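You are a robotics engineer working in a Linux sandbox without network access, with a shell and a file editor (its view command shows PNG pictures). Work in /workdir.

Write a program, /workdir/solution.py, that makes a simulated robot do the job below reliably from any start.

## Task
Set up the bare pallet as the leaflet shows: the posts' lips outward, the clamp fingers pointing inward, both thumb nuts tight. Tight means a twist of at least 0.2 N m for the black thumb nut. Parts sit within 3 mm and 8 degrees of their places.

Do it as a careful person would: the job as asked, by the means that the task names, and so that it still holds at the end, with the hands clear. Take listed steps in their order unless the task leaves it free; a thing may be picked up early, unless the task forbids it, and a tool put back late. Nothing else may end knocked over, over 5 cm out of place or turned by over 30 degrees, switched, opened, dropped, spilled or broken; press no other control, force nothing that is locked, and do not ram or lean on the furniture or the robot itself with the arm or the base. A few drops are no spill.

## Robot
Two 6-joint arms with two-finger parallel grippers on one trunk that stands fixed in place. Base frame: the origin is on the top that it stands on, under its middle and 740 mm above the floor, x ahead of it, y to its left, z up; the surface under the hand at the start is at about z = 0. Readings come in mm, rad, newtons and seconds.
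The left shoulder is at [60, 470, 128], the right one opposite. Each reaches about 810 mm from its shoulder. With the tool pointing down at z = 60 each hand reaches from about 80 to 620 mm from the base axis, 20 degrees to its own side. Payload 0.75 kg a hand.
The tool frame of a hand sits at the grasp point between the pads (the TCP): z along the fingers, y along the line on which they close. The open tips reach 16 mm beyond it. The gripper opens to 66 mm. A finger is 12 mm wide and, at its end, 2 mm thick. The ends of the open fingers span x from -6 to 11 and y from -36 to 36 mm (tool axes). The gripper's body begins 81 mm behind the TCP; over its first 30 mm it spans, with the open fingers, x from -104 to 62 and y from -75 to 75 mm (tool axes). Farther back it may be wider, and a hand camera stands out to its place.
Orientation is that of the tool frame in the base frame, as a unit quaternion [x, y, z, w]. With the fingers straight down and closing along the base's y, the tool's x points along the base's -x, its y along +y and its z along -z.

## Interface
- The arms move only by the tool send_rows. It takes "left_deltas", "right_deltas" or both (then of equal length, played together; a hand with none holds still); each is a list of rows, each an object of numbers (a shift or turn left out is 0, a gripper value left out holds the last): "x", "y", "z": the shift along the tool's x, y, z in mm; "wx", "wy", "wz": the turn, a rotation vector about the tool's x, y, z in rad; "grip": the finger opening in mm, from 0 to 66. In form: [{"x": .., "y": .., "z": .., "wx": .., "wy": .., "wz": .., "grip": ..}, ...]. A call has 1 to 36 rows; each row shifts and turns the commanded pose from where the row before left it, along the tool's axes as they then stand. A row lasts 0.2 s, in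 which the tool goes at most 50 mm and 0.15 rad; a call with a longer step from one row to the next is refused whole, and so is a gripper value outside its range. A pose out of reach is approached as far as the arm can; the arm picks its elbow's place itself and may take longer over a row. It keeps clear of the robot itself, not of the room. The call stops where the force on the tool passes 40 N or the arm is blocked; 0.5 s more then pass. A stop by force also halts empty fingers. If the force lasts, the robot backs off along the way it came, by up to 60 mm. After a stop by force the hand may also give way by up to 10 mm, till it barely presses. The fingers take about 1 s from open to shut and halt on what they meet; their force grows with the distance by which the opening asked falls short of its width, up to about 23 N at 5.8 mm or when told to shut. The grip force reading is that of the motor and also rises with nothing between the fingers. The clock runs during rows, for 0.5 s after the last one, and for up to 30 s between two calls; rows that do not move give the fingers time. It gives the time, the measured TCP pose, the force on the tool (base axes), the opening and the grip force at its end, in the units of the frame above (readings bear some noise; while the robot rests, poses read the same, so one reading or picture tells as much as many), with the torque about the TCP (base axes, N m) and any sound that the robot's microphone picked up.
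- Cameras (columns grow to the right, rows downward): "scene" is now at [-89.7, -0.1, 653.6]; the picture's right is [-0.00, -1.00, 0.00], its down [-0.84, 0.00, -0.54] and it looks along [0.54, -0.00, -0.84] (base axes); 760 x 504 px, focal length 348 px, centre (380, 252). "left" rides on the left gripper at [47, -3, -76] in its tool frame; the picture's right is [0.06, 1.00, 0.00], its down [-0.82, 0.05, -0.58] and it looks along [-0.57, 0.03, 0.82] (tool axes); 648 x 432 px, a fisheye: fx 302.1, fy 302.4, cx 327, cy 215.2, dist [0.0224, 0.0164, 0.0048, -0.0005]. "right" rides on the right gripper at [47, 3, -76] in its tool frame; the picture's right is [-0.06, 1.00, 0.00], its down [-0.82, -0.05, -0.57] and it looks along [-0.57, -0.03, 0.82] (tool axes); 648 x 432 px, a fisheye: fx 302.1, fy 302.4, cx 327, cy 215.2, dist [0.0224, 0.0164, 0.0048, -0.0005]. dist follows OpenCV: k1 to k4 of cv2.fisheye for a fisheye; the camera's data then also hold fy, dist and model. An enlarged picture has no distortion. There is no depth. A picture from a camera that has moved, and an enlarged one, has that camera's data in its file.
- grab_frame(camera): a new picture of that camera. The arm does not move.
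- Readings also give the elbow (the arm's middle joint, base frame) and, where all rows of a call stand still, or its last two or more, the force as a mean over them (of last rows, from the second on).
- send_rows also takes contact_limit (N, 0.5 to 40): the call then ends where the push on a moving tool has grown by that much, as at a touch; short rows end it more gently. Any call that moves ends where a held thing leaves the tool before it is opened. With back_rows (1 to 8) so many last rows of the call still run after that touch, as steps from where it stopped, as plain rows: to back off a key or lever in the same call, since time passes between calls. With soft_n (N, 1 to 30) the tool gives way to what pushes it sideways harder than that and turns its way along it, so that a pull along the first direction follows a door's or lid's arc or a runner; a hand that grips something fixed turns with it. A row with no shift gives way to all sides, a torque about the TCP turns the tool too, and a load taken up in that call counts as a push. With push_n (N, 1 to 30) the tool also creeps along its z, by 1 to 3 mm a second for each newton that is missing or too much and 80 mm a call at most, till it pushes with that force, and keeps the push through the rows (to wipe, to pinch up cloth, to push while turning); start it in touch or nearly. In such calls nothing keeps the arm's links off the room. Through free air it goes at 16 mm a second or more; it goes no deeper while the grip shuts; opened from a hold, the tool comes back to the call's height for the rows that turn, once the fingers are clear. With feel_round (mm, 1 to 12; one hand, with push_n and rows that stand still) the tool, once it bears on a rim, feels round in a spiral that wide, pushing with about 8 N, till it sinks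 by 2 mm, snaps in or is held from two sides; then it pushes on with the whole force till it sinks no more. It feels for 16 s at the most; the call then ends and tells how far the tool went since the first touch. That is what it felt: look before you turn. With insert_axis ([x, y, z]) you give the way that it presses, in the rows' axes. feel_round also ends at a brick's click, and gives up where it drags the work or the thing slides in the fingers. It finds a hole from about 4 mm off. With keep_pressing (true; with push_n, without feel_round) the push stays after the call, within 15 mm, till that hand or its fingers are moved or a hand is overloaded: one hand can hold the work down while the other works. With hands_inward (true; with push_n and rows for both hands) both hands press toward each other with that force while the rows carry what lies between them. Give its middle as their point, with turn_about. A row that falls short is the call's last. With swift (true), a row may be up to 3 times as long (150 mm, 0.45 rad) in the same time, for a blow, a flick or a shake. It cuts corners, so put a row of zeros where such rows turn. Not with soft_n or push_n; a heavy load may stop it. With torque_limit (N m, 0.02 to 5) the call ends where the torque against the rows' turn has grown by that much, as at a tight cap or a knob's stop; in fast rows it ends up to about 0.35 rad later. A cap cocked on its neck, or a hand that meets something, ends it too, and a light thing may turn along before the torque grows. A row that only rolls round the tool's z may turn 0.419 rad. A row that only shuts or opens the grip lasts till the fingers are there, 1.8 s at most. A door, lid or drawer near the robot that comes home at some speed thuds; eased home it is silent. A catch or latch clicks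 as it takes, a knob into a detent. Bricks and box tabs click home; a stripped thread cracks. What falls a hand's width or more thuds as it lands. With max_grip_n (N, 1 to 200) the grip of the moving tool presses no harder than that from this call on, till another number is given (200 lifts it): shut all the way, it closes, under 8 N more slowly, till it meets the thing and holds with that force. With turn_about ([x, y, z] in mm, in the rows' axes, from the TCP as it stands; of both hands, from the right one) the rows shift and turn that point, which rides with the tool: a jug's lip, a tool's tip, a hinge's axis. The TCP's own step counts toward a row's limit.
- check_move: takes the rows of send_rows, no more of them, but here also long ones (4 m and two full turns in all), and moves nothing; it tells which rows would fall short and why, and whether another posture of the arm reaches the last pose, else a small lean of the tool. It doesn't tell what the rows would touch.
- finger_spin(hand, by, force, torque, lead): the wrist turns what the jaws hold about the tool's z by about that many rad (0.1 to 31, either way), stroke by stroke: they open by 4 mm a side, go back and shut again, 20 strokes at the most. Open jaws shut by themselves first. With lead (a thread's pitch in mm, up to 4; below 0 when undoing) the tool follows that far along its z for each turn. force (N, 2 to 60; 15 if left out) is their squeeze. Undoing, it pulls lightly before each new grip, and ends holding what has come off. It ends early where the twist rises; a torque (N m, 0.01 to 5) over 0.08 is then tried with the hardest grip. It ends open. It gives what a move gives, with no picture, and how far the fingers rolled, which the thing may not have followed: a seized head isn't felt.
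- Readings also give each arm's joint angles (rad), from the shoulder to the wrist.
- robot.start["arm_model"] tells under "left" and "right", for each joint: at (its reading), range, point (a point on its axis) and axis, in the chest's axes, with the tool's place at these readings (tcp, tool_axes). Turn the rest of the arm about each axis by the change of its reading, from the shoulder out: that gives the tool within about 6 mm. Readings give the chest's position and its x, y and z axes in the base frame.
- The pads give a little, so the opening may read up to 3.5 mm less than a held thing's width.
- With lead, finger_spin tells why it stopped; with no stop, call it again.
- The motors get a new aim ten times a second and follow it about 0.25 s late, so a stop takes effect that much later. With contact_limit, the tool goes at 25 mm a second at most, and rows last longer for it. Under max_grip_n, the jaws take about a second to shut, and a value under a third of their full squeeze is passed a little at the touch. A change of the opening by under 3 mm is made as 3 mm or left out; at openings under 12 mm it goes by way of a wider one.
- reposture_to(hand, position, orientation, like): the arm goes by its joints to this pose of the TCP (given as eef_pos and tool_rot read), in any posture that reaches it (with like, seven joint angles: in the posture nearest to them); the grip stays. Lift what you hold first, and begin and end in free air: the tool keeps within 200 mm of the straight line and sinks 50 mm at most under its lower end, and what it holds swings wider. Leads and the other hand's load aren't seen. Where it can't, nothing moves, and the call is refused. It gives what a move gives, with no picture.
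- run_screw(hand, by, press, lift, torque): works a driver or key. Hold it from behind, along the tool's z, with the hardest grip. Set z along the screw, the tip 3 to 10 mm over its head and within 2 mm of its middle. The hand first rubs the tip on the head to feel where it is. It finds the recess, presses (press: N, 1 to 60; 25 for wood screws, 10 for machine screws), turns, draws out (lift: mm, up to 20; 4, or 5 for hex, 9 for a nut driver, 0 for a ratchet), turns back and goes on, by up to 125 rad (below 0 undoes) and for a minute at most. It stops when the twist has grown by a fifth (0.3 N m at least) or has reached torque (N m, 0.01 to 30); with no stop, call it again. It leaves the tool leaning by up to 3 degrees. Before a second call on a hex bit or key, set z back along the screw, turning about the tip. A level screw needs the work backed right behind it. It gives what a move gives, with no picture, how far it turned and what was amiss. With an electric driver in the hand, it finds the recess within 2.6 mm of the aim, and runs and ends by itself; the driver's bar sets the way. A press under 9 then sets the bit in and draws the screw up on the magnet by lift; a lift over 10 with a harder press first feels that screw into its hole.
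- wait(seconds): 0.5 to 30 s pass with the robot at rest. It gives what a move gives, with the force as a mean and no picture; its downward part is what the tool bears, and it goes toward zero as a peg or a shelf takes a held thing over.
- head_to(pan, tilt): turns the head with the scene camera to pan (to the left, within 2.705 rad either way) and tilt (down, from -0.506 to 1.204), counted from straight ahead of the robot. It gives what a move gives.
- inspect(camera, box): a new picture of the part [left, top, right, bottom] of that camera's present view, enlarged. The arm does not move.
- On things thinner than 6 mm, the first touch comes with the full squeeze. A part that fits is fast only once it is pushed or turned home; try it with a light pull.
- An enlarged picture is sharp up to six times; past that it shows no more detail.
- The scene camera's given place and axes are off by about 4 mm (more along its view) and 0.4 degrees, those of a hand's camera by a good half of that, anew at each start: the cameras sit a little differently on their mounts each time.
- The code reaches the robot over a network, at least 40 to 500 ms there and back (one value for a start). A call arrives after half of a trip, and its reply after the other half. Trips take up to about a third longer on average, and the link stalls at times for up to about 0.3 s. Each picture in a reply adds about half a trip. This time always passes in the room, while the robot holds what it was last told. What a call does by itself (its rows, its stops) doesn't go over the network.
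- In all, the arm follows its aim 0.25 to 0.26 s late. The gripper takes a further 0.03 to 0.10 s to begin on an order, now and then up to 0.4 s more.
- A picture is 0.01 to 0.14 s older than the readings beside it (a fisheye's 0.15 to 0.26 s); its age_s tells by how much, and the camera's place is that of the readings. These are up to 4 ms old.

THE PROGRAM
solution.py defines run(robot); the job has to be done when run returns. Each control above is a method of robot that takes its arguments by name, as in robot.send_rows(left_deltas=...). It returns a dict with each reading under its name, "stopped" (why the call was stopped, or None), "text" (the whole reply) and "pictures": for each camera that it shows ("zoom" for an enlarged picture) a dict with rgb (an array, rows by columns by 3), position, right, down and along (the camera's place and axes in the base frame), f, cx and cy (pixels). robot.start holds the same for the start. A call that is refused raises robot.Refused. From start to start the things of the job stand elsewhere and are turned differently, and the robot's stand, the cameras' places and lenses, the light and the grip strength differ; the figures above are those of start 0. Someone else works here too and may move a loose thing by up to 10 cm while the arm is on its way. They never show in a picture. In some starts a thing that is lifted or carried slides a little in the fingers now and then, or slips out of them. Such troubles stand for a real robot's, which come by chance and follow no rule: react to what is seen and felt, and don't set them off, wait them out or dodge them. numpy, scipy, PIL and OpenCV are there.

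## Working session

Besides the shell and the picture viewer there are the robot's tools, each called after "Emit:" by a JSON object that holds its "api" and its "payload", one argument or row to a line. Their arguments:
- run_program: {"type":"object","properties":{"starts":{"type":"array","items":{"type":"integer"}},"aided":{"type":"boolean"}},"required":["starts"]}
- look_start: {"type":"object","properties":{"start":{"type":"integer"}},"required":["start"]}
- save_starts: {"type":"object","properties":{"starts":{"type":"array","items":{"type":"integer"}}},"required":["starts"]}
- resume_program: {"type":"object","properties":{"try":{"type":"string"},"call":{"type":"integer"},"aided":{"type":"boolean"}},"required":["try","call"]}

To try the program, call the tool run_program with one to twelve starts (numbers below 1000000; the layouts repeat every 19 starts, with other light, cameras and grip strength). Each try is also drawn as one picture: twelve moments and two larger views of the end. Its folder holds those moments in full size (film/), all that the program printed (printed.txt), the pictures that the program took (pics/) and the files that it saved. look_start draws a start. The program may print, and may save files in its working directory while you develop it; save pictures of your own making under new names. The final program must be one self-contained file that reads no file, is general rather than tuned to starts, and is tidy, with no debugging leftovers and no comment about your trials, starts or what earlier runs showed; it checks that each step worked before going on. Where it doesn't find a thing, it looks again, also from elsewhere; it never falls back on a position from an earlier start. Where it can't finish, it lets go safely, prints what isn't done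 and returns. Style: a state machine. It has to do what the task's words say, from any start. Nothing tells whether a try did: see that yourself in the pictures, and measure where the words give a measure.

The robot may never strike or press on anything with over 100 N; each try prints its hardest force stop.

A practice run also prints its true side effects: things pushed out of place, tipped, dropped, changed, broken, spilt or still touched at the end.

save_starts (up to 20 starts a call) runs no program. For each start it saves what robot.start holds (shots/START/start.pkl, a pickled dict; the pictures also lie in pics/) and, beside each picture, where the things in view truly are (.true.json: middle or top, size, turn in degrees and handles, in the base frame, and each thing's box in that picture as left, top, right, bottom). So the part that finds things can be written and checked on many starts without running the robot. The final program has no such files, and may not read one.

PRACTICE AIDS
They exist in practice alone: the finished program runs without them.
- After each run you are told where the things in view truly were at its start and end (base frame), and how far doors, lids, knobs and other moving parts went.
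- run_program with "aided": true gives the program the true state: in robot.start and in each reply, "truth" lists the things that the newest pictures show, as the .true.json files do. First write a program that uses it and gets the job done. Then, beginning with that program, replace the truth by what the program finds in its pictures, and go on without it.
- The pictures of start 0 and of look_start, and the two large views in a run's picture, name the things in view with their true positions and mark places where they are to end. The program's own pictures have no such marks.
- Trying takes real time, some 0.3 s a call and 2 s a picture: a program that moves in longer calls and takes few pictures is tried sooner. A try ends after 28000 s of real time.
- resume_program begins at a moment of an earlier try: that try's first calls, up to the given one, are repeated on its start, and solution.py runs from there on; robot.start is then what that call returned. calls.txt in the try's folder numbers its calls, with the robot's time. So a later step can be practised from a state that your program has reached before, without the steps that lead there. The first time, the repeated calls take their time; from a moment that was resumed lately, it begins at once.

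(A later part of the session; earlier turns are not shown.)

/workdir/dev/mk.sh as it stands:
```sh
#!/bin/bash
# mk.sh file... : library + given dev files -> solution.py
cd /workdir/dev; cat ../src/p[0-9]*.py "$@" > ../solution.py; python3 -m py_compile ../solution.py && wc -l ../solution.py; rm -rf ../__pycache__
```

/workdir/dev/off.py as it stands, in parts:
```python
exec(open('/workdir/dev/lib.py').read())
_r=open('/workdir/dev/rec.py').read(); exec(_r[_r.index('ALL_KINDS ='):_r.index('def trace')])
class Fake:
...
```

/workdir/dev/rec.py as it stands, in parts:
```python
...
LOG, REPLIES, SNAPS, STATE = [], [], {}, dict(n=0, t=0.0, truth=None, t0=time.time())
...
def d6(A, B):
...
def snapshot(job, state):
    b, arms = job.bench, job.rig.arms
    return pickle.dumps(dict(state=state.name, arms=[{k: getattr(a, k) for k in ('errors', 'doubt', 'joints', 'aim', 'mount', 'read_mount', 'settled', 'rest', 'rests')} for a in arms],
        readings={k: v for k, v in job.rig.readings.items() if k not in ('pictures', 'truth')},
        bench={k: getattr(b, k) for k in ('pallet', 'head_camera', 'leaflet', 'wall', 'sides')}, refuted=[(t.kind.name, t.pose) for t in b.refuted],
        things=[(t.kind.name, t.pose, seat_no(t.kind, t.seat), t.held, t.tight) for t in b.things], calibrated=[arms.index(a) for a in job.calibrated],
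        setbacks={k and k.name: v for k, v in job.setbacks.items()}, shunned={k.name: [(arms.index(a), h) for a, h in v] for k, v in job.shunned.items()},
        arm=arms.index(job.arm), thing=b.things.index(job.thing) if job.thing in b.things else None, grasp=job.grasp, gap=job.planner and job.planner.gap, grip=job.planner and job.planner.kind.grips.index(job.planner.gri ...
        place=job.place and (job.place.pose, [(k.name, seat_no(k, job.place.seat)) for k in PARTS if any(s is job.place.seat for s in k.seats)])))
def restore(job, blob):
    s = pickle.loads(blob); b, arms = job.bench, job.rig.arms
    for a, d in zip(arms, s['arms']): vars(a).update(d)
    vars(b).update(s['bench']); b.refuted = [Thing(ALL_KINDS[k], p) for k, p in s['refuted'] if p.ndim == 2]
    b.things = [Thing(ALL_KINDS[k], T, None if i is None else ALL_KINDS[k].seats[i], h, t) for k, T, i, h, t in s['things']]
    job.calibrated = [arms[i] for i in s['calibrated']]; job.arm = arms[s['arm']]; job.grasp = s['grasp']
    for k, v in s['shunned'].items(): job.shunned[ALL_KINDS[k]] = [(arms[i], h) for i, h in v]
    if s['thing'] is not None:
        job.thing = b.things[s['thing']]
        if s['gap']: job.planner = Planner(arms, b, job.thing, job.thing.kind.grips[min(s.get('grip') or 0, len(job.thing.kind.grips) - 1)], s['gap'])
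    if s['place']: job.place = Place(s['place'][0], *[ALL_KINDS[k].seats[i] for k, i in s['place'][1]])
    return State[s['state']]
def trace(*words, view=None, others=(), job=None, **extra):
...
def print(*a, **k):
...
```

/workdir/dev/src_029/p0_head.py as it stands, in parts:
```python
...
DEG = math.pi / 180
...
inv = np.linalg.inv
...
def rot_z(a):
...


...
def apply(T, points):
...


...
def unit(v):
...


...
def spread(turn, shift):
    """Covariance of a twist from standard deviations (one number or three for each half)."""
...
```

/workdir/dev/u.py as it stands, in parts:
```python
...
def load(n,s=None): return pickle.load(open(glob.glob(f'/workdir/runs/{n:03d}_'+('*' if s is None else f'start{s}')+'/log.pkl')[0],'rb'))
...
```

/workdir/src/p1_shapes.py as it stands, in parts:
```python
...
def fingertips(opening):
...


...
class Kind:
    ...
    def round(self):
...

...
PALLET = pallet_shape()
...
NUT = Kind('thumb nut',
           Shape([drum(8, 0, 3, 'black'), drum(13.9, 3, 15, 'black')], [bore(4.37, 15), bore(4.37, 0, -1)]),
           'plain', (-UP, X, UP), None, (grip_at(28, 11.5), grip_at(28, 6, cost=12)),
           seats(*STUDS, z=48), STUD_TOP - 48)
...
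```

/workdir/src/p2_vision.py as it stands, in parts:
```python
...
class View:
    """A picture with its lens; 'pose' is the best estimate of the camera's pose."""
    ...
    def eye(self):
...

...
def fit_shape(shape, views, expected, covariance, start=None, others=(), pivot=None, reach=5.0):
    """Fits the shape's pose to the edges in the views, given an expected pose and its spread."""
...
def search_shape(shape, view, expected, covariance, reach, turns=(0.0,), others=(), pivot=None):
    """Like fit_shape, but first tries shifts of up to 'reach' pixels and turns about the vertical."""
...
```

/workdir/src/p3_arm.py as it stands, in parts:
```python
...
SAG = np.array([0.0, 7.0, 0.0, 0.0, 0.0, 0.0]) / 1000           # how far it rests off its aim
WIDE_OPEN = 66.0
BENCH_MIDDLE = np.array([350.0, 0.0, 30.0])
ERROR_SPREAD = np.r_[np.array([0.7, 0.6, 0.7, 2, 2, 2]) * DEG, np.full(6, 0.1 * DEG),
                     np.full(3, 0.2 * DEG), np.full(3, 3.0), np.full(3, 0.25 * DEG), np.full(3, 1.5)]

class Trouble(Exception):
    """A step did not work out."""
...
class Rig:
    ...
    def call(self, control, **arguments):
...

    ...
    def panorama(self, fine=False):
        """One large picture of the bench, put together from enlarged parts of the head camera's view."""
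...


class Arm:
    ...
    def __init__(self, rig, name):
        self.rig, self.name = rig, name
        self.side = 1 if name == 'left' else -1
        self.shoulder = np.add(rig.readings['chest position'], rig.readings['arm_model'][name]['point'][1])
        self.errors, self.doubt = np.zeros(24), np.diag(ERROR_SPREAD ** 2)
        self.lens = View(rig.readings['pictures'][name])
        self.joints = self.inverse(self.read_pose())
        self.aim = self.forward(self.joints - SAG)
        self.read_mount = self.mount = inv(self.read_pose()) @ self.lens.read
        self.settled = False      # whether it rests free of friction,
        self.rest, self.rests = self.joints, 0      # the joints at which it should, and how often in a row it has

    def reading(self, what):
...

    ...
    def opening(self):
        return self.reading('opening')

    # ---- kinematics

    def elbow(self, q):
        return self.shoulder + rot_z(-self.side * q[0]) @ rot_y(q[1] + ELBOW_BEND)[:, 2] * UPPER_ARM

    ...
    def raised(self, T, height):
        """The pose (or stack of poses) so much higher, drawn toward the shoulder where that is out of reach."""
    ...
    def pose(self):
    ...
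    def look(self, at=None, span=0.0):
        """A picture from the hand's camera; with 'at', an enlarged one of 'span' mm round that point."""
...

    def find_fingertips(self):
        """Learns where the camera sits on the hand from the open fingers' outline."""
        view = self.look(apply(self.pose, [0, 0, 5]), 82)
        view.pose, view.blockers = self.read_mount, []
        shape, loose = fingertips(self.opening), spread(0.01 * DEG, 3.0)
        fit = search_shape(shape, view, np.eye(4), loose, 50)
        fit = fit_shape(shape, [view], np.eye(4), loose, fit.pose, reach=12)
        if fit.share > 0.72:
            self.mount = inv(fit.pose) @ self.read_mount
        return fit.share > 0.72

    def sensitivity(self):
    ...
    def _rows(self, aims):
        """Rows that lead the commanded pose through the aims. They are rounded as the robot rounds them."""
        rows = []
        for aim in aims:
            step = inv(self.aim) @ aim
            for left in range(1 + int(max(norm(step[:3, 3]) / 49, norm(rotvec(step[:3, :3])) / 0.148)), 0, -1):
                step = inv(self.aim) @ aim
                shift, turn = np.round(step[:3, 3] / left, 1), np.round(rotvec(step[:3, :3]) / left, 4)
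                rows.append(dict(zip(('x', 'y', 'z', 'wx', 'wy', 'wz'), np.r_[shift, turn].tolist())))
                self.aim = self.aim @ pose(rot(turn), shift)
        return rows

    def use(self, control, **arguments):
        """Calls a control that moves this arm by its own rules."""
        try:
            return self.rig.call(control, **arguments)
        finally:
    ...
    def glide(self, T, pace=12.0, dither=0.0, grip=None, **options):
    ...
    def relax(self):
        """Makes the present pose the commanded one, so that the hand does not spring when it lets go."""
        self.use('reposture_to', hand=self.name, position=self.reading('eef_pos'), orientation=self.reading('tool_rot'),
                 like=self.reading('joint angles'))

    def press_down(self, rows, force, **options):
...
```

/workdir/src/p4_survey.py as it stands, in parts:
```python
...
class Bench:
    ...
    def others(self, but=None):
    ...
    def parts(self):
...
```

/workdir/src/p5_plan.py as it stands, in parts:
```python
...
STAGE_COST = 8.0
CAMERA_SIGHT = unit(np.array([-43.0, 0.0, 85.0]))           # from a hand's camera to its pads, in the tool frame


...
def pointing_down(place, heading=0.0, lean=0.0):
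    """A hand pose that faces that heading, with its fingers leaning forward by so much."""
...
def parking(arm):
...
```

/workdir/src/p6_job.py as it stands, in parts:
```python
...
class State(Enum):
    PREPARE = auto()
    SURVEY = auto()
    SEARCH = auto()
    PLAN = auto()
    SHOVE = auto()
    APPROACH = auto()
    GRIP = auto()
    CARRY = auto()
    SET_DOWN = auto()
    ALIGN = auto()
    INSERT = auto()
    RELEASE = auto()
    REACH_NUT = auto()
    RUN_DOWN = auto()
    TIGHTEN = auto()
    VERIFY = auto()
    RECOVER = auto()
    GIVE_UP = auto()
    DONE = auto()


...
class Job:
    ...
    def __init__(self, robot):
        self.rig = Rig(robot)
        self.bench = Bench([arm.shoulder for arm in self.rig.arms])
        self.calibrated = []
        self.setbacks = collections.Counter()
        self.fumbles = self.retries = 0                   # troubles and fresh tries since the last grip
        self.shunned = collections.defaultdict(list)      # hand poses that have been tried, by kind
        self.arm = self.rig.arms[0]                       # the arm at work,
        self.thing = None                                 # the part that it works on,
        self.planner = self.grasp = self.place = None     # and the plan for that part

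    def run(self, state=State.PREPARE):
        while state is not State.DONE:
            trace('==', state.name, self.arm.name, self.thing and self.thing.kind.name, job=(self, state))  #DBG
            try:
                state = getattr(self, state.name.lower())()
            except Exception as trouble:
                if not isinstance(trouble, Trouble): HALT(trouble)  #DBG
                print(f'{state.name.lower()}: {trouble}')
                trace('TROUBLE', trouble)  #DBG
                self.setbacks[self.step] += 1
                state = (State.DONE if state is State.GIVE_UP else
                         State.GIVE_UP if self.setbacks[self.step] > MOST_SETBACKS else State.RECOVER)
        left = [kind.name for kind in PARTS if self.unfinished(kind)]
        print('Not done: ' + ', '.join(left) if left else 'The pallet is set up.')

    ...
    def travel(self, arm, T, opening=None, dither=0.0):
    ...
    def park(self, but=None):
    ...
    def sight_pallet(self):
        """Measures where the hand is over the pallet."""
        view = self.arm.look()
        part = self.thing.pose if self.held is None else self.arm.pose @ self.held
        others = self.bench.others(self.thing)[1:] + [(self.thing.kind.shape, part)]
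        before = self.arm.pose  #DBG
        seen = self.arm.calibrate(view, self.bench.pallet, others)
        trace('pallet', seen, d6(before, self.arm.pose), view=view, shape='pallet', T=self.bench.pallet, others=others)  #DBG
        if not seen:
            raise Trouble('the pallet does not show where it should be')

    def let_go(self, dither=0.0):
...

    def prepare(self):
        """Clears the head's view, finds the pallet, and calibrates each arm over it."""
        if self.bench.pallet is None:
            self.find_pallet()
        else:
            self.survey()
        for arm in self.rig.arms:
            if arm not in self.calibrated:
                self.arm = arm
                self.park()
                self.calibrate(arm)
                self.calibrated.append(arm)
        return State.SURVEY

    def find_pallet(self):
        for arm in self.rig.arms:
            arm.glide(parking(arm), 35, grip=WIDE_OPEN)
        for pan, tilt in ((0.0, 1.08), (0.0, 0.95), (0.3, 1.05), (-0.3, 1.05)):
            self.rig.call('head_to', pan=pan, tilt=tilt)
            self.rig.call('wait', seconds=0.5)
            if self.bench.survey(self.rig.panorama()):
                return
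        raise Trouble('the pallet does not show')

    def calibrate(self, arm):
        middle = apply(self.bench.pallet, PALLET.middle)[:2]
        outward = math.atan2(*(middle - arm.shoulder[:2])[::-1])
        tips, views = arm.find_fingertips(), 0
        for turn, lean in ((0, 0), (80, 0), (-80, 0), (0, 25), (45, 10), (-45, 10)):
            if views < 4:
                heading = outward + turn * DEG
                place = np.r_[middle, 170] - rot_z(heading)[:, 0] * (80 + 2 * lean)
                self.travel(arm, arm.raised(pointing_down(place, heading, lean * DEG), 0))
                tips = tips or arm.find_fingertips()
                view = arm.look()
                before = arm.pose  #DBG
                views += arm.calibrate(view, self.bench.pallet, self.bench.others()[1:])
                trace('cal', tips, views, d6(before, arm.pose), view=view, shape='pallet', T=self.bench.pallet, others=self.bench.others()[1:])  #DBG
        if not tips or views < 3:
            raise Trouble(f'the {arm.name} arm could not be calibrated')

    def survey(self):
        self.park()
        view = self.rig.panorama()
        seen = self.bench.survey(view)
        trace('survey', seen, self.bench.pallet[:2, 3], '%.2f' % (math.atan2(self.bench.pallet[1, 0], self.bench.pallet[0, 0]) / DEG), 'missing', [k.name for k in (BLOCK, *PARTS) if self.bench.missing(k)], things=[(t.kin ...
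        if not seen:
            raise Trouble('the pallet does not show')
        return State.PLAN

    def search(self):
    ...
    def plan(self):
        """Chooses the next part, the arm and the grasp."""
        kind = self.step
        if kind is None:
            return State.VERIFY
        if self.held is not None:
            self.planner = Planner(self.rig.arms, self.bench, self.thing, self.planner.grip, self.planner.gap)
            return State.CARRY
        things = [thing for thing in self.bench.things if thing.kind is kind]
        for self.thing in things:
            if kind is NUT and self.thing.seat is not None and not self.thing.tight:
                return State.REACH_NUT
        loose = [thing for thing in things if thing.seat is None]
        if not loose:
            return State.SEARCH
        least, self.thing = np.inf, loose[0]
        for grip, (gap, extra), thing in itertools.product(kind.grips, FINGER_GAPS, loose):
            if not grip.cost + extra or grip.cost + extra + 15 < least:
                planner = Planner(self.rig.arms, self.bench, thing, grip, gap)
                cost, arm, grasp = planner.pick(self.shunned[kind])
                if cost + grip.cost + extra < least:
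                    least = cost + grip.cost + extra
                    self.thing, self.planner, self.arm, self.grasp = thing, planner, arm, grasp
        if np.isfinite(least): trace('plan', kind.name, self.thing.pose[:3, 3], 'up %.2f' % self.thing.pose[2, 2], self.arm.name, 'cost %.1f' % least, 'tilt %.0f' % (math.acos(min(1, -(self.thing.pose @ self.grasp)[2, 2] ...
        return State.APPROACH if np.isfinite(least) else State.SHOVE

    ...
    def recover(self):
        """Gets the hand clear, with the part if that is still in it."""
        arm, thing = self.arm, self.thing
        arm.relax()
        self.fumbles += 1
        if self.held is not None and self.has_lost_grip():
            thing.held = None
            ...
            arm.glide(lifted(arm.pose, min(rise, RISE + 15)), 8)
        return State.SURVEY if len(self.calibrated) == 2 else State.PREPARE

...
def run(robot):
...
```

View /workdir/v/a.png

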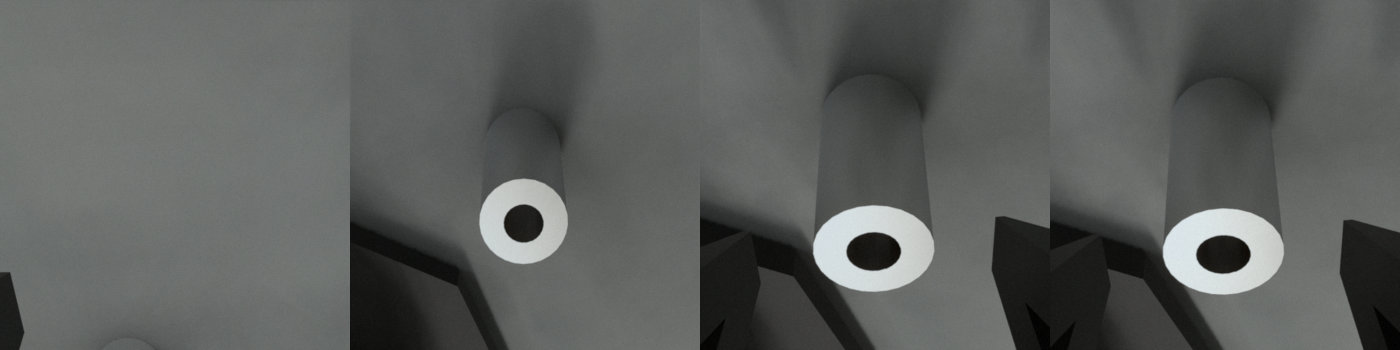

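```bash
cd /workdir; cp -r src dev/src_030; python3 - <<'E'
def sub(f,a,b):
    f='src/'+f; s=open(f).read(); assert s.count(a)==1,(f,a,s.count(a)); open(f,'w').write(s.replace(a,b))
p='p3_arm.py'
sub(p,"""        shape, loose = fingertips(self.opening), spread(0.01 * DEG, 3.0)
        fit = search_shape(shape, view, np.eye(4), loose, 50)
        fit = fit_shape(shape, [view], np.eye(4), loose, fit.pose, reach=12)
        if fit.share > 0.72:
            self.mount = inv(fit.pose) @ self.read_mount
        return fit.share > 0.72
""","""        shape, loose, fits = fingertips(self.opening), spread(0.3 * DEG, 3.0), []
        for depth in range(-18, 19, 2):
            T = pose(None, depth * CAMERA_SIGHT)
            fits.append(fit_shape(shape, [view], T, loose, search_shape(shape, view, T, loose, 70).pose, reach=12))
        fit = max(fits, key=lambda fit: fit.share)
        if fit.share > least:
            self.mount = inv(fit.pose) @ self.read_mount
        return fit.share > least
""")
sub(p,"def find_fingertips(self):","def find_fingertips(self, least):")
sub(p,"""WIDE_OPEN = 66.0
""","""WIDE_OPEN = 66.0
CAMERA_SIGHT = unit(np.array([-43.0, 0.0, 85.0]))               # from a hand's camera to its pads, in the tool frame
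MOST_MISSES = 4                   # of the pallet in a row, after which an arm is calibrated anew
""")
sub('p5_plan.py',"CAMERA_SIGHT = unit(np.array([-43.0, 0.0, 85.0]))           # from a hand's camera to its pads, in the tool frame\n","")
sub(p,"""        self.lens = View(""","""        self.misses = MOST_MISSES
        self.lens = View(""")
sub(p,"""        return self.reading('opening')
""","""        return self.reading('opening')

    @property
    def calibrated(self):
        return self.misses < MOST_MISSES
""")
sub(p,"""        self.use('reposture_to', hand=self.name, position=self.reading('eef_pos'), orientation=self.reading('tool_rot'),
                 like=self.reading('joint angles'))
""","""        aim = self.aim
        try:
            self.use('reposture_to', hand=self.name, position=self.reading('eef_pos'),
                     orientation=self.reading('tool_rot'), like=self.reading('joint angles'))
        except Stopped:           # too near the robot itself: the command stays as it was
            self.aim = aim
""")
p='p6_job.py'
sub(p,"""    PREPARE = auto()
""","""    FIND_PALLET = auto()
    CALIBRATE = auto()
""")
sub(p,"        self.calibrated = []\n","")
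sub(p,"def run(self, state=State.PREPARE):","def run(self, state=State.FIND_PALLET):")
sub(p,"""        if not seen:
            raise Trouble('the pallet does not show where it should be')
""","""        self.arm.misses = 0 if seen else self.arm.misses + 1
        if not seen:
            raise Trouble('the pallet does not show where it should be')
""")
s=open('src/'+p).read()
a=s.index("    def prepare(self):"); b=s.index("    def survey(self):")
s=s[:a]+'''    def find_pallet(self):
        """Clears the head's view, and finds the pallet and the parts."""
        for arm in self.rig.arms:
            arm.glide(parking(arm), 35, grip=WIDE_OPEN)
        for pan, tilt in ((0.0, 1.08), (0.0, 0.95), (0.3, 1.05), (-0.3, 1.05)):
            self.rig.call('head_to', pan=pan, tilt=tilt)
            self.rig.call('wait', seconds=0.5)
            if self.bench.survey(self.rig.panorama()):
                return State.PLAN
        raise Trouble('the pallet does not show')

    def calibrate(self):
        """Learns an arm's errors from its fingertips and from several views of the pallet."""
        self.arm = arm = next(arm for arm in self.rig.arms if not arm.calibrated)
        self.park()
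        arm.doubt = np.diag(ERROR_SPREAD ** 2)
        middle = apply(self.bench.pallet, PALLET.middle)[:2]
        outward = math.atan2(*(middle - arm.shoulder[:2])[::-1])
        tips, views = False, 0
        for attempt, (turn, lean) in enumerate(((0, 0), (80, 0), (-80, 0), (0, 25), (45, 10), (-45, 10), (0, 0))):
            if views < 4:
                heading = outward + turn * DEG
                place = np.r_[middle, 170] - rot_z(heading)[:, 0] * (80 + 2 * lean)
                self.travel(arm, arm.raised(pointing_down(place, heading, lean * DEG), 0), WIDE_OPEN)
                tips = tips or arm.find_fingertips(0.85 - 0.05 * attempt)
                if tips:
                    view = arm.look()
                    before = arm.pose  #DBG
                    views += arm.calibrate(view, self.bench.pallet, self.bench.others()[1:])
                    trace('cal', (inv(arm.read_mount) @ arm.mount)[:3, 3], views, d6(before, arm.pose), view=view, shape='pallet', T=self.bench.pallet, others=self.bench.others()[1:])  #DBG
        if views < 3:
            raise Trouble(f'the {arm.name} arm could not be calibrated')
        arm.misses = 0
        return State.SURVEY

'''+s[b:]
open('src/'+p,'w').write(s)
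sub(p,"""            return State.CARRY
        things = [thing""","""            return State.CARRY
        if not all(arm.calibrated for arm in self.rig.arms):
            return State.CALIBRATE
        things = [thing""")
sub(p,"return State.SURVEY if len(self.calibrated) == 2 else State.PREPARE","return State.FIND_PALLET if self.bench.pallet is None else State.SURVEY")
# recorder
s=open('dev/rec.py').read()
s=s.replace("'settled', 'rest', 'rests')","'settled', 'rest', 'rests', 'misses')").replace(" calibrated=[arms.index(a) for a in job.calibrated],","")
s=s.replace("job.calibrated = [arms[i] for i in s['calibrated']]; ","").replace("for a, d in zip(arms, s['arms']): vars(a).update(d)","for a, d in zip(arms, s['arms']): vars(a).update({'misses': 0, **d})").replace("State.PREPARE","State.FIND_PALLET")
open('dev/rec.py','w').write(s)
E
cat dev/t1.py; grep -n 'PREPARE\|calibrated' src/*.py dev/rec.py dev/drop.py | cut -c1-160
```

```text
RESUME = ('028_start66', 721)
def HOOK(job):
    job.setbacks.clear(); return State.SURVEY
def WATCH(job, state):
    if job.step is NUT: raise Enough
src/p0_head.py:3:The pallet is the reference for everything: the head camera and both arms are calibrated
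src/p3_arm.py:15:MOST_MISSES = 4                   # of the pallet in a row, after which an arm is calibrated anew
src/p3_arm.py:96:    def calibrated(self):
src/p6_job.py:179:        self.arm = arm = next(arm for arm in self.rig.arms if not arm.calibrated)
src/p6_job.py:197:            raise Trouble(f'the {arm.name} arm could not be calibrated')
src/p6_job.py:240:        if not all(arm.calibrated for arm in self.rig.arms):
```

```bash
cd /workdir/dev; cat > t2.py <<'E'
def WATCH(job, state):
    if job.step is NUT and state is State.SURVEY and not STATE.get('recal'):
        STATE['recal'] = True
        for arm in job.rig.arms: arm.misses = MOST_MISSES
E
./mk.sh rec.py t2.py
```

```text
2266 ../solution.py
```

Emit:
{"api": "run_program", "payload": {
  "starts": [101,103,104,106],
  "aided": true
}}

```text
start 101: the program ran to its end; ended at 1629 s after 857 calls; force stops 0; side effects: none; picture: runs/032_start101/film.png
truly, at the start (base frame, mm): tall corner post middle [510.0, 267.0, 37.0], turned -122.0 degrees; tall corner post middle [495.0, 121.0, 37.0], turned -61.0 degrees; short corner post middle [508.0, 342.0, 13.0], turned 115.0 degrees; short corner post middle [194.0, 32.0, 28.0], turned 62.0 degrees; rest pad middle [121.0, 85.0, 21.0], turned -111.0 degrees; locating pin middle [289.0, 302.0, 38.0], turned -90.0 degrees; rest pad middle [95.0, 205.0, 21.0], turned -69.0 degrees; locating pin middle [290.0, 240.0, 38.0], turned -90.0 degrees; spacer sleeve middle [229.0, -369.0, 18.0], turned 72.0 degrees; clamp finger middle [135.0, -25.0, 6.0], turned 163.0 degrees; spacer sleeve middle [66.0, -58.0, 18.0], turned 56.0 degrees; clamp finger middle [439.0, -271.0, 6.0], turned 78.0 degrees; black thumb nut middle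 [122.0, -201.0, 8.0], turned -167.0 degrees; black thumb nut middle [217.0, -433.0, 8.0], turned -47.0 degrees; bare pallet middle [340.0, -40.0, 47.0], turned -90.0 degrees; post block middle [395.0, 282.0, 11.0], turned -86.0 degrees
truly, at the end (base frame, mm): tall corner post middle [287.0, 120.0, 53.0], turned -90.0 degrees; tall corner post middle [392.0, 120.0, 53.0], turned -90.0 degrees; short corner post middle [392.0, -115.0, 44.0], turned 90.0 degrees; short corner post middle [287.0, -115.0, 44.0], turned 90.0 degrees; rest pad middle [340.0, -65.0, 37.0], turned -143.0 degrees; locating pin middle [282.0, 60.0, 48.0], turned -110.0 degrees; rest pad middle [340.0, 55.0, 37.0], turned -44.0 degrees; locating pin middle [398.0, -60.0, 48.0], turned -114.0 degrees; spacer sleeve middle [399.0, -5.0, 50.0], turned 167.0 degrees; clamp finger middle [287.0, -5.0, 74.0], turned 90.0 degrees; spacer sleeve middle [279.0, -5.0, 50.0], turned -46.0 degrees; clamp finger middle [392.0, -5.0, 74.0], turned -90.0 degrees; black thumb nut middle [280.0, -5.0, 87.0], turned 100.0 degrees; black thumb nut middle [400.0, -5.0, 87.0], turned -154.0 degrees; post block middle [395.0, 282.0, 11.0], turned -86.0 degrees; pin block middle [258.0, 271.0, 11.0], turned -89.0 degrees
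thumb nut tightened to 0.44 N m
run_down: the hand does not come to rest at the thumb nut
thumb nut tightened to 0.37 N m
The pallet is set up.
real 1450 cpu 103 mem 459

start 103: the program ran to its end; ended at 1821 s after 921 calls; force stops 0; side effects: none; picture: runs/032_start103/film.png
truly, at the start (base frame, mm): tall corner post middle [438.0, 466.0, 37.0], turned -172.0 degrees; tall corner post middle [561.0, 372.0, 37.0], turned 135.0 degrees; short corner post middle [169.0, 64.0, 28.0], turned 153.0 degrees; short corner post middle [252.0, 79.0, 28.0], turned -79.0 degrees; rest pad middle [180.0, 172.0, 21.0], turned -140.0 degrees; locating pin middle [341.0, 377.0, 38.0], turned -86.0 degrees; rest pad middle [187.0, -5.0, 21.0], turned 143.0 degrees; locating pin middle [345.0, 316.0, 38.0], turned -86.0 degrees; spacer sleeve middle [134.0, -122.0, 18.0], turned 138.0 degrees; clamp finger middle [535.0, -136.0, 6.0], turned 89.0 degrees; spacer sleeve middle [421.0, -337.0, 18.0], turned 84.0 degrees; clamp finger middle [598.0, -348.0, 6.0], turned -118.0 degrees; black thumb nut middle [297.0, -414.0, 8.0], turned 115.0 degrees; black thumb nut middle [518.0, -257.0, 8.0], turned -117.0 degrees; bare pallet middle [390.0, 10.0, 47.0], turned -90.0 degrees; post block middle [455.0, 305.0, 11.0], turned -90.0 degrees
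truly, at the end (base frame, mm): tall corner post middle [338.0, 170.0, 53.0], turned -90.0 degrees; tall corner post middle [442.0, 170.0, 53.0], turned -90.0 degrees; short corner post middle [338.0, -64.0, 44.0], turned 90.0 degrees; short corner post middle [442.0, -65.0, 44.0], turned 90.0 degrees; rest pad middle [390.0, -15.0, 37.0], turned -168.0 degrees; locating pin middle [332.0, 110.0, 48.0], turned -119.0 degrees; rest pad middle [390.0, 105.0, 37.0], turned 171.0 degrees; locating pin middle [448.0, -10.0, 48.0], turned 70.0 degrees; clamp finger middle [338.0, 46.0, 74.0], turned 90.0 degrees; spacer sleeve middle [451.0, 45.0, 50.0], turned 72.0 degrees; clamp finger middle [443.0, 44.0, 74.0], turned -90.0 degrees; black thumb nut middle [450.0, 45.0, 87.0], turned -90.0 degrees; black thumb nut middle [330.0, 45.0, 87.0], turned -92.0 degrees; pin block middle [312.0, 344.0, 11.0], turned -86.0 degrees; post block middle [455.0, 305.0, 11.0], turned -90.0 degrees
run_down: the hand does not come to rest at the thumb nut
thumb nut tightened to 0.36 N m
run_down: the hand does not come to rest at the thumb nut
run_down: the hand does not come to rest at the thumb nut
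thumb nut tightened to 0.37 N m
The pallet is set up.
real 1617 cpu 100 mem 464

start 104: the program ran to its end; ended at 1475 s after 793 calls; force stops 0; side effects: none; picture: runs/032_start104/film.png
truly, at the start (base frame, mm): tall corner post middle [538.0, 157.0, 37.0], turned 162.0 degrees; tall corner post middle [257.0, 64.0, 37.0], turned -148.0 degrees; short corner post middle [359.0, 403.0, 28.0], turned 40.0 degrees; short corner post middle [537.0, 39.0, 28.0], turned -117.0 degrees; rest pad middle [267.0, 133.0, 21.0], turned 159.0 degrees; locating pin middle [244.0, 334.0, 38.0], turned -88.0 degrees; rest pad middle [333.0, 325.0, 21.0], turned 90.0 degrees; locating pin middle [246.0, 272.0, 38.0], turned -88.0 degrees; spacer sleeve middle [220.0, -158.0, 18.0], turned -93.0 degrees; clamp finger middle [622.0, -377.0, 6.0], turned 105.0 degrees; spacer sleeve middle [270.0, -264.0, 18.0], turned 61.0 degrees; clamp finger middle [225.0, -89.0, 6.0], turned -128.0 degrees; black thumb nut middle [400.0, -280.0, 8.0], turned 69.0 degrees; black thumb nut middle [207.0, -344.0, 8.0], turned -115.0 degrees; bare pallet middle [390.0, 10.0, 47.0], turned -90.0 degrees; pin block middle [214.0, 302.0, 11.0], turned -88.0 degrees
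truly, at the end (base frame, mm): tall corner post middle [443.0, 170.0, 53.0], turned -90.0 degrees; tall corner post middle [338.0, 170.0, 53.0], turned -90.0 degrees; short corner post middle [338.0, -65.0, 44.0], turned 90.0 degrees; short corner post middle [443.0, -64.0, 44.0], turned 90.0 degrees; rest pad middle [390.0, -15.0, 37.0], turned 129.0 degrees; locating pin middle [448.0, -10.0, 48.0], turned 57.0 degrees; rest pad middle [390.0, 105.0, 37.0], turned 63.0 degrees; locating pin middle [332.0, 110.0, 48.0], turned -95.0 degrees; spacer sleeve middle [330.0, 46.0, 50.0], turned -152.0 degrees; clamp finger middle [443.0, 45.0, 74.0], turned -90.0 degrees; spacer sleeve middle [450.0, 46.0, 50.0], turned -64.0 degrees; clamp finger middle [337.0, 45.0, 74.0], turned 89.0 degrees; black thumb nut middle [330.0, 45.0, 87.0], turned 65.0 degrees; black thumb nut middle [450.0, 45.0, 87.0], turned 25.0 degrees; post block middle [455.0, 305.0, 11.0], turned -90.0 degrees; pin block middle [214.0, 302.0, 11.0], turned -88.0 degrees
thumb nut tightened to 0.40 N m
thumb nut tightened to 0.39 N m
The pallet is set up.
real 1464 cpu 94 mem 478

start 106: the program ran to its end; ended at 2271 s after 1142 calls; force stops 0; side effects: none; picture: runs/032_start106/film.png
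truly, at the start (base frame, mm): tall corner post middle [421.0, 113.0, 37.0], turned 29.0 degrees; tall corner post middle [492.0, 213.0, 37.0], turned -130.0 degrees; short corner post middle [2.0, 184.0, 28.0], turned -155.0 degrees; short corner post middle [327.0, 308.0, 28.0], turned -8.0 degrees; rest pad middle [119.0, 122.0, 21.0], turned 55.0 degrees; locating pin middle [251.0, 277.0, 38.0], turned -96.0 degrees; rest pad middle [153.0, -93.0, 21.0], turned 148.0 degrees; locating pin middle [244.0, 215.0, 38.0], turned -96.0 degrees; spacer sleeve middle [192.0, -401.0, 18.0], turned -83.0 degrees; clamp finger middle [71.0, -177.0, 6.0], turned -106.0 degrees; spacer sleeve middle [230.0, -469.0, 18.0], turned -145.0 degrees; clamp finger middle [528.0, -388.0, 6.0], turned 104.0 degrees; black thumb nut middle [444.0, -190.0, 8.0], turned 80.0 degrees; black thumb nut middle [470.0, -462.0, 8.0], turned 97.0 degrees; bare pallet middle [290.0, -90.0, 47.0], turned -90.0 degrees; post block middle [355.0, 205.0, 11.0], turned -90.0 degrees
truly, at the end (base frame, mm): tall corner post middle [234.0, 72.0, 53.0], turned -89.0 degrees; tall corner post middle [338.0, 73.0, 53.0], turned -89.0 degrees; short corner post middle [237.0, -163.0, 44.0], turned 91.0 degrees; short corner post middle [341.0, -162.0, 44.0], turned 90.0 degrees; rest pad middle [287.0, 7.0, 37.0], turned 70.0 degrees; locating pin middle [229.0, 11.0, 48.0], turned -108.0 degrees; rest pad middle [289.0, -112.0, 37.0], turned 131.0 degrees; locating pin middle [347.0, -107.0, 48.0], turned -12.0 degrees; spacer sleeve middle [348.0, -51.0, 50.0], turned -137.0 degrees; clamp finger middle [235.0, -53.0, 74.0], turned 91.0 degrees; spacer sleeve middle [228.0, -53.0, 50.0],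 turned -113.0 degrees; clamp finger middle [341.0, -51.0, 74.0], turned -90.0 degrees; black thumb nut middle [348.0, -52.0, 87.0], turned -19.0 degrees; black thumb nut middle [228.0, -53.0, 87.0], turned 143.0 degrees; pin block middle [217.0, 250.0, 11.0], turned -96.0 degrees; post block middle [355.0, 205.0, 11.0], turned -90.0 degrees
align: the tall post does not line up with its seat
carry: stopped in row 8 (left hand): the held thing left the tool; the commanded pose is now the measured one
set_down: the short post does not reach the bench
set_down: the short post does not reach the bench
carry: stopped in row 7 (right hand): the held thing left the tool; the commanded pose is now the measured one
approach: the hand does not come to rest at the part
approach: the hand does not come to rest at the part
approach: the hand does not come to rest at the part
grip: the fingers did not close on the short post
grip: the fingers did not close on the short post
grip: the fingers did not close on the short post
grip: the fingers did not close on the short post
grip: the fingers did not close on the short post
grip: the fingers did not close on the short post
approach: the short post is not where it was seen
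approach: the hand does not come to rest at the part
approach: the hand does not come to rest at the part
release: the thumb nut does not sit in its seat
approach: the thumb nut is not between the fingers
thumb nut tightened to 0.40 N m
thumb nut tightened to 0.46 N m
The pallet is set up.
real 2116 cpu 219 mem 472
```

```bash
cd /workdir/runs; grep -h ' cal ' 032_start101/trace.txt | cut -c1-110; echo; n=$(grep -n 'TROUBLE' 032_start103/trace.txt | head -1 | cut -d: -f1); sed -n "$((n-42)),$((n+1))p" 032_start103/trace.txt | cut -c1-130
```

```text
13 30 cal [-0.3 -1.8 -0.2] 1 [ 1.4 -8.1 -2.1 -0.3 -2.9 -2.3]
15 36 cal [-0.3 -1.8 -0.2] 2 [ 0.5 -0.6  0.2  0.2 -0.3 -0.1]
17 43 cal [-0.3 -1.8 -0.2] 3 [ 0.2 -0.6 -0.   0.1  0.  -0.1]
19 48 cal [-0.3 -1.8 -0.2] 4 [-0.8  0.5  0.1  0.  -0.1  0.2]
29 60 cal [ 2.7 -2.8 -8.5] 1 [ 2.1  4.8 -0.6 -0.3 -3.4  1.8]
31 65 cal [ 2.7 -2.8 -8.5] 2 [-1.9  0.9 -0.5 -0.   0.3  0.1]
33 72 cal [ 2.7 -2.8 -8.5] 3 [ 0.1  0.1 -0.4  0.  -0.1  0.1]
35 77 cal [ 2.7 -2.8 -8.5] 4 [ 0.1 -0.   0.6  0.  -0.  -0. ]
505 918 cal [-0.3 -1.8 -0.2] 1 [-0.5 -0.5 -0.2 -0.  -0.2  0. ]
507 924 cal [-0.3 -1.8 -0.2] 2 [ 0.4  0.7  0.4 -0.1  0.  -0.2]
509 931 cal [-0.3 -1.8 -0.2] 3 [ 0.5  0.4 -0.1  0.   0.1 -0.2]
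511 936 cal [-0.3 -1.8 -0.2] 4 [-0.1  0.2 -0.3 -0.1 -0.   0.1]
521 948 cal [ 2.8 -2.9 -8.7] 1 [ 0.2  0.  -0.2 -0.   0.2 -0. ]
523 953 cal [ 2.8 -2.9 -8.7] 2 [-0.5  0.3 -0.  -0.  -0.2  0.1]
525 960 cal [ 2.8 -2.9 -8.7] 3 [ 0.1  0.3  0.2  0.  -0.1  0.1]
527 965 cal [ 2.8 -2.9 -8.7] 4 [ 0.   0.2  0.1  0.   0.  -0.1]

600 1166 centre [-2.1 -0.2  3.2] -2.70
601 1170 centre [-1.6  1.6  3.7] 2.70
603 1174 pallet True [ 0.4  0.3 -0.   0.  -0.   0.1]
603 1174 centre [-1.2  1.7 -2.3] 2.70
605 1179 pallet True [ 0.2  0.1  0.1 -0.  -0.   0.1]
605 1179 centre [-0.9  1.4 -1. ] 2.70
607 1183 pallet True [-0.2  0.1 -0.  -0.   0.   0. ]
607 1183 centre [-1.3  1.1 -0.3] 2.70
609 1190 stroke [-2.12  0.37 -0.07] -2.70 [0.07, -0.04, 0.06] [2.4, -2.9, 0.0] 25.8 True
610 1192 centre [-2.2  0.7  0. ] -2.70
611 1195 centre [-1.5  1.9 -0.6] 2.69
613 1200 pallet True [ 0.  -0.1  0.1 -0.   0.   0. ]
613 1200 centre [-0.8  2.9  0.8] 2.69
615 1204 pallet True [ 0.1 -0.1  0.2 -0.   0.   0. ]
615 1204 centre [-1.3  3.5 -1.7] 2.69
617 1209 pallet True [-0.  -0.1 -0.1 -0.  -0.   0. ]
617 1209 centre [-1.7  1.5  0.2] 2.69
619 1213 pallet True [-0.  0. -0.  0.  0.  0.]
619 1213 centre [-0.9  2.6 -0.1] 2.68
621 1218 pallet True [-0.1  0.1  0.1 -0.   0.   0. ]
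621 1218 centre [-1.   2.5 -1.4] 2.68
623 1223 pallet True [-0.   0.1  0.1  0.   0.  -0. ]
623 1223 centre [-2.1  3.2 -1.1] 2.68
625 1227 pallet True [-0.   0.2 -0.1  0.  -0.   0. ]
625 1227 centre [-0.4  1.   1.7] 2.68
627 1233 stroke [-2.09  0.39  2.41] -2.68 [-0.08, 0.02, 0.07] [2.3, -4.3, -0.7] 25.8 True
628 1235 centre [-2.2  0.6  2.5] -2.68
629 1239 centre [-1.8  2.6  1.6] 2.68
631 1243 pallet True [ 0.2 -0.3  0.  -0.  -0.   0. ]
631 1243 centre [-1.6  2.2 -0.6] 2.68
633 1248 pallet True [ 0.1 -0.2  0.  -0.  -0.   0. ]
633 1248 centre [-2.   3.2  1.2] 2.68
635 1252 pallet True [-0.2 -0.2 -0.  -0.   0.  -0. ]
635 1252 centre [-2.1  2.8 -1.1] 2.68
637 1257 pallet True [-0.1 -0.1  0.  -0.   0.  -0. ]
637 1257 centre [-2.3  1.9 -0.5] 2.68
639 1262 pallet True [ 0.  -0.  -0.1  0.  -0.  -0. ]
639 1262 centre [-1.5  2.   0.1] 2.68
641 1266 pallet True [ 0.2  0.  -0.   0.  -0.   0. ]
641 1266 centre [-1.2  2.5 -0.5] 2.68
643 1271 pallet True [ 0.  -0.1  0.1 -0.  -0.  -0. ]
643 1271 centre [-2.1  2.1  0.7] 2.68
643 1271 TROUBLE the hand does not come to rest at the thumb nut
643 1271 == RECOVER left thumb nut
```

```bash
cd /workdir/dev; python3 - <<'E'
from lib import *
for d in sorted(glob.glob('/workdir/runs/02[57]_*')+glob.glob('/workdir/runs/032_*')):
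    S=pickle.load(open(d+'/snaps.pkl','rb')); s=pickle.loads(S[max(S)])
    n=sum('come to rest at the thumb' in l for l in open(d+'/trace.txt')); c=sum(' centre ' in l for l in open(d+'/trace.txt'))
    print(os.path.basename(d),n,c,*[np.r_[a['errors'][18:21]/DEG,a['errors'][21:]].round(1) for a in s['arms']], [l.split()[3] for l in open(d+'/trace.txt') if l.split()[2]=='nut' and 'lean' in l])
E
```

```text
025_start43 0 31 [-0.1  0.2  0.   0.1 -0.1 -0.5] [ 0.2  0.1 -0.  -1.1 -0.6  0.9] ['left', 'left', 'left']
025_start45 0 8 [ 0.1 -0.2 -0.1 -0.6  0.7 -0.5] [-0.2 -0.   0.  -0.4 -0.4  0.1] ['left', 'left']
025_start46 0 9 [-0.1 -0.2  0.  -0.6 -0.2 -0.6] [-0.3  0.1  0.  -1.2  0.4  0.2] ['left', 'left']
025_start48 0 6 [ 0.  -0.1  0.  -0.1  0.8 -0.9] [-0.   0.  -0.  -0.7 -0.6  0.7] ['left', 'left']
025_start49 0 10 [ 0.3  0.1  0.  -0.4  0.4  0. ] [-0.3 -0.2 -0.  -0.8 -0.7  0.9] ['right', 'right', 'right']
025_start50 0 17 [ 0.2  0.   0.1 -1.  -0.3 -3. ] [ 0.1  0.2  0.1 -0.7  1.3  0.9] ['left', 'left', 'left']
027_start60 0 12 [ 0.   0.1  0.  -0.3  0.2 -0.2] [ 0.4  0.1  0.  -1.  -0.   0.5] ['left', 'left']
027_start61 0 18 [ 0.1  0.   0.1 -1.3  0.8 -0.7] [ 0.  -0.1  0.   0.3 -0.3  1.3] ['left', 'left']
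027_start70 2 41 [ 0.1  0.1 -0.1 -0.3 -0.1 -0.3] [-0.1 -0.  -0.  -1.1  0.2  0.4] ['left', 'left', 'left', 'left']
027_start71 0 19 [-0.1  0.2 -0.  -0.3  0.1 -0.5] [-0.1 -0.1 -0.  -1.  -0.4 -0.6] ['left', 'left', 'left']
027_start73 0 23 [-0.   0.1  0.  -1.2  0.5 -0.5] [-0.1 -0.  -0.  -0.3  1.4  1.7] ['left', 'left']
027_start74 0 17 [ 0.   0.1 -0.  -0.6  1.  -0.6] [ 0.1  0.1 -0.   0.4  0.3  1. ] ['left', 'left']
032_start101 1 99 [ 0.1 -0.2  0.  -0.3 -0.4 -0.7] [-0.  -0.1 -0.  -1.3 -0.4  0.9] ['right', 'right', 'right']
032_start103 3 103 [ 0.1 -0.1 -0.  -1.4  0.3 -1.1] [-0.2 -0.   0.   0.   1.   1.2] ['left', 'left', 'left', 'left', 'left']
032_start104 0 53 [ 0.1 -0.2  0.1 -0.5 -0.2 -0.7] [-0.1 -0.1 -0.  -1.7  0.8  1.1] ['left', 'left']
032_start106 0 38 [ 0.4 -0.3  0.   0.1  1.4  0.9] [ 0.1 -0.2 -0.   0.3 -0.6  1.2] ['right', 'right']
```

```bash
cd /workdir/runs; grep -n 'TROUBLE\| plan \|SOUND\| place \|shove' 032_start106/trace.txt | cut -d: -f2- | cut -c1-170 | sed -n 9,75p
```

```text
171 342 plan tall post [420.5 106.   15.8] up 1.00 left cost 0.1 tilt 1 11 ((0, 0, 22), (0, 0, 32)) 0.0
178 368 place [237.    63.02  32.  ] True tilt 0 [ 1.16  0.38  1.58 -0.04  1.22 -0.4 ]
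203 405 plan tall post [491.1 206.3  15.7] up 1.00 left cost 0.1 tilt 1 11 ((0, 0, 22), (0, 0, 32)) 0.0
211 430 place [340.97  63.35  32.  ] True tilt 1 [ 0.96  0.57  1.3  -0.02  1.32 -0.6 ]
231 460 TROUBLE the tall post does not line up with its seat
240 470 place [340.98  63.34  32.  ] True tilt 9 [ 0.93  0.46  1.41  0.06  1.2  -0.67]
241 476 SOUND ['heard: thud']
241 476 TROUBLE stopped in row 8 (left hand): the held thing left the tool; the commanded pose is now the measured one
249 481 plan tall post [338.  355.2  12.3] up 0.01 left cost 51.8 tilt 21 11 ((0, 0, 8), (0, 0, 40)) 0.0
257 515 place [170.48 138.14  12.95] False tilt 19 [1.07 0.11 2.22 0.43 0.73 1.79]
272 540 plan tall post [170.1 137.4  12.9] up 0.00 left cost 19.1 tilt 40 11 ((0, 0, 22), (0, 0, 32)) 0.0
280 567 place [100. 240.  16.] False tilt 49 [ 1.46  0.41  1.95 -0.13  1.69 -0.07]
296 598 plan tall post [ 98.9 241.3  16. ] up 1.00 left cost 0.2 tilt 0 11 ((0, 0, 22), (0, 0, 32)) 0.0
304 626 place [340.98  63.34  32.  ] True tilt 6 [ 0.99  0.63  1.15 -0.1   1.49 -0.56]
338 677 plan short post [  1.  176.8  15.8] up 1.00 right cost 4.1 tilt 31 11 ((0, 0, 14),) 0.0
350 716 place [ 237.75 -172.     32.  ] True tilt 30 [ 1.35  0.09  2.18 -0.74  0.85  1.8 ]
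372 752 plan short post [312.9 312.5  13. ] up -0.01 left cost 34.7 tilt 1 11 ((0, 0, 14),) 0.0
380 783 place [ 94.03 170.35  12.95] False tilt 1 [ 1.42  0.1   2.21 -0.05  0.87  0.4 ]
396 811 plan short post [ 92.3 172.   12.9] up 0.00 right cost 18.4 tilt 45 11 ((0, 0, 14),) 0.0
406 844 place [ 100. -120.   16.] False tilt 45 [ 1.9   0.37  1.98 -0.84  1.2  -0.8 ]
417 873 TROUBLE the short post does not reach the bench
427 886 place [ 100. -120.   16.] False tilt 45 [ 1.9   0.37  1.97 -0.83  1.21 -0.81]
437 912 TROUBLE the short post does not reach the bench
447 925 place [ 100. -120.   16.] False tilt 45 [ 1.9   0.37  1.97 -0.83  1.21 -0.81]
448 931 SOUND ['heard: thud']
448 931 TROUBLE stopped in row 7 (right hand): the held thing left the tool; the commanded pose is now the measured one
456 935 plan short post [ 212.  -508.5   12.8] up -0.00 right cost 124.9 tilt 0 11 ((0, 0, -10),) 0.0
467 957 TROUBLE the hand does not come to rest at the part
476 964 plan short post [ 212.2 -508.1   11.3] up -0.01 right cost 130.0 tilt 0 11 ((0, 0, -10),) 0.0
487 984 TROUBLE the hand does not come to rest at the part
496 990 plan short post [ 212.5 -508.    11.4] up -0.01 right cost 134.9 tilt 0 11 ((0, 0, -10),) 0.0
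507 1010 TROUBLE the hand does not come to rest at the part
516 1017 plan short post [ 212.2 -508.    11.5] up -0.01 right cost 140.0 tilt 0 11 ((0, 0, -10),) 0.0
527 1051 TROUBLE the fingers did not close on the short post
537 1059 plan short post [ 212.3 -507.9   11.3] up -0.00 right cost 145.0 tilt 0 11 ((0, 0, -10),) 0.0
542 1079 TROUBLE the fingers did not close on the short post
552 1088 plan short post [ 212.7 -507.1   11.3] up -0.00 right cost 150.0 tilt 0 11 ((0, 0, -10),) 0.0
557 1107 TROUBLE the fingers did not close on the short post
567 1116 plan short post [ 212.6 -506.8   11.5] up -0.00 right cost 155.0 tilt 0 11 ((0, 0, -10),) 0.0
572 1135 TROUBLE the fingers did not close on the short post
582 1143 plan short post [ 212.7 -506.    11.4] up -0.00 right cost 159.9 tilt 0 11 ((0, 0, -10),) 0.0
587 1163 TROUBLE the fingers did not close on the short post
597 1171 plan short post [ 212.9 -505.4   11.3] up -0.00 right cost 164.9 tilt 0 11 ((0, 0, -10),) 0.0
602 1190 TROUBLE the fingers did not close on the short post
612 1199 plan short post [ 212.8 -504.5   11.4] up -0.00 right cost 169.9 tilt 0 11 ((0, 0, -10),) 0.0
614 1209 TROUBLE the short post is not where it was seen
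623 1217 plan short post [ 181.  -594.5   12.6] up -0.00 right cost 48.7 tilt 10 11 ((0, 0, 14),) 0.0
635 1250 TROUBLE the hand does not come to rest at the part
644 1261 plan short post [ 179.  -594.3   12.4] up -0.00 right cost 50.2 tilt 40 11 ((0, 0, 14),) 0.0
651 1290 place [ 140. -260.   16.] False tilt 50 [ 1.78  0.22  2.27 -0.67  1.33  2.66]
667 1321 plan short post [ 139.6 -260.1   16. ] up 1.00 right cost 0.2 tilt 0 11 ((0, 0, 14),) 0.0
675 1346 place [ 341.73 -171.66   32.  ] True tilt 0 [ 0.86  0.32  1.73 -0.05  1.07 -0.72]
697 1378 plan spacer sleeve [ 230.4 -476.1    0. ] up 1.00 right cost 1.5 tilt 5 11 ((0, 0, 22),) 0.0
704 1399 place [229.35 -62.02  32.  ] True tilt 5 [1.18 0.47 1.47 0.02 1.26 0.62]
729 1441 plan spacer sleeve [ 191.9 -408.6    0. ] up 1.00 right cost 2.9 tilt 20 11 ((0, 0, 22),) 0.0
741 1461 TROUBLE the hand does not come to rest at the part
750 1470 plan spacer sleeve [ 191.7 -407.8    0.6] up 1.00 right cost 4.2 tilt 10 11 ((0, 0, 22),) 0.0
757 1491 place [349.36 -61.63  32.  ] True tilt 10 [0.9  0.62 1.22 0.14 1.32 1.37]
785 1542 plan clamp finger [  78.3 -186.2   -0.1] up 1.00 right cost 0.1 tilt 0 11 ((4, 0, 10),) 0.0
793 1568 place [229.35 -62.    68.  ] True tilt 1 [ 1.18  0.39  1.5  -0.03  1.24  1.16]
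818 1608 plan clamp finger [ 520.9 -396.9   -0.1] up 1.00 right cost 1.0 tilt 15 11 ((4, 0, 10),) 0.0
825 1629 place [349.35 -61.6   68.  ] True tilt 15 [ 0.91  0.68  1.03  0.16  1.57 -2.25]
883 1738 plan thumb nut [ 470.7 -469.2   -0. ] up 1.00 right cost 0.0 tilt 0 11 ((0, 0, 11.5),) 0.0
890 1760 place [349.35 -61.6   80.  ] True tilt 1 [ 0.99  0.6   1.11 -0.05  1.43 -0.07]
913 1799 TROUBLE the thumb nut does not sit in its seat
921 1806 plan thumb nut [349.3 -61.6  87.5] up 1.00 right cost 1.0 tilt 0 11 ((0, 0, 11.5),) 0.0
925 1824 TROUBLE the thumb nut is not between the fingers
```

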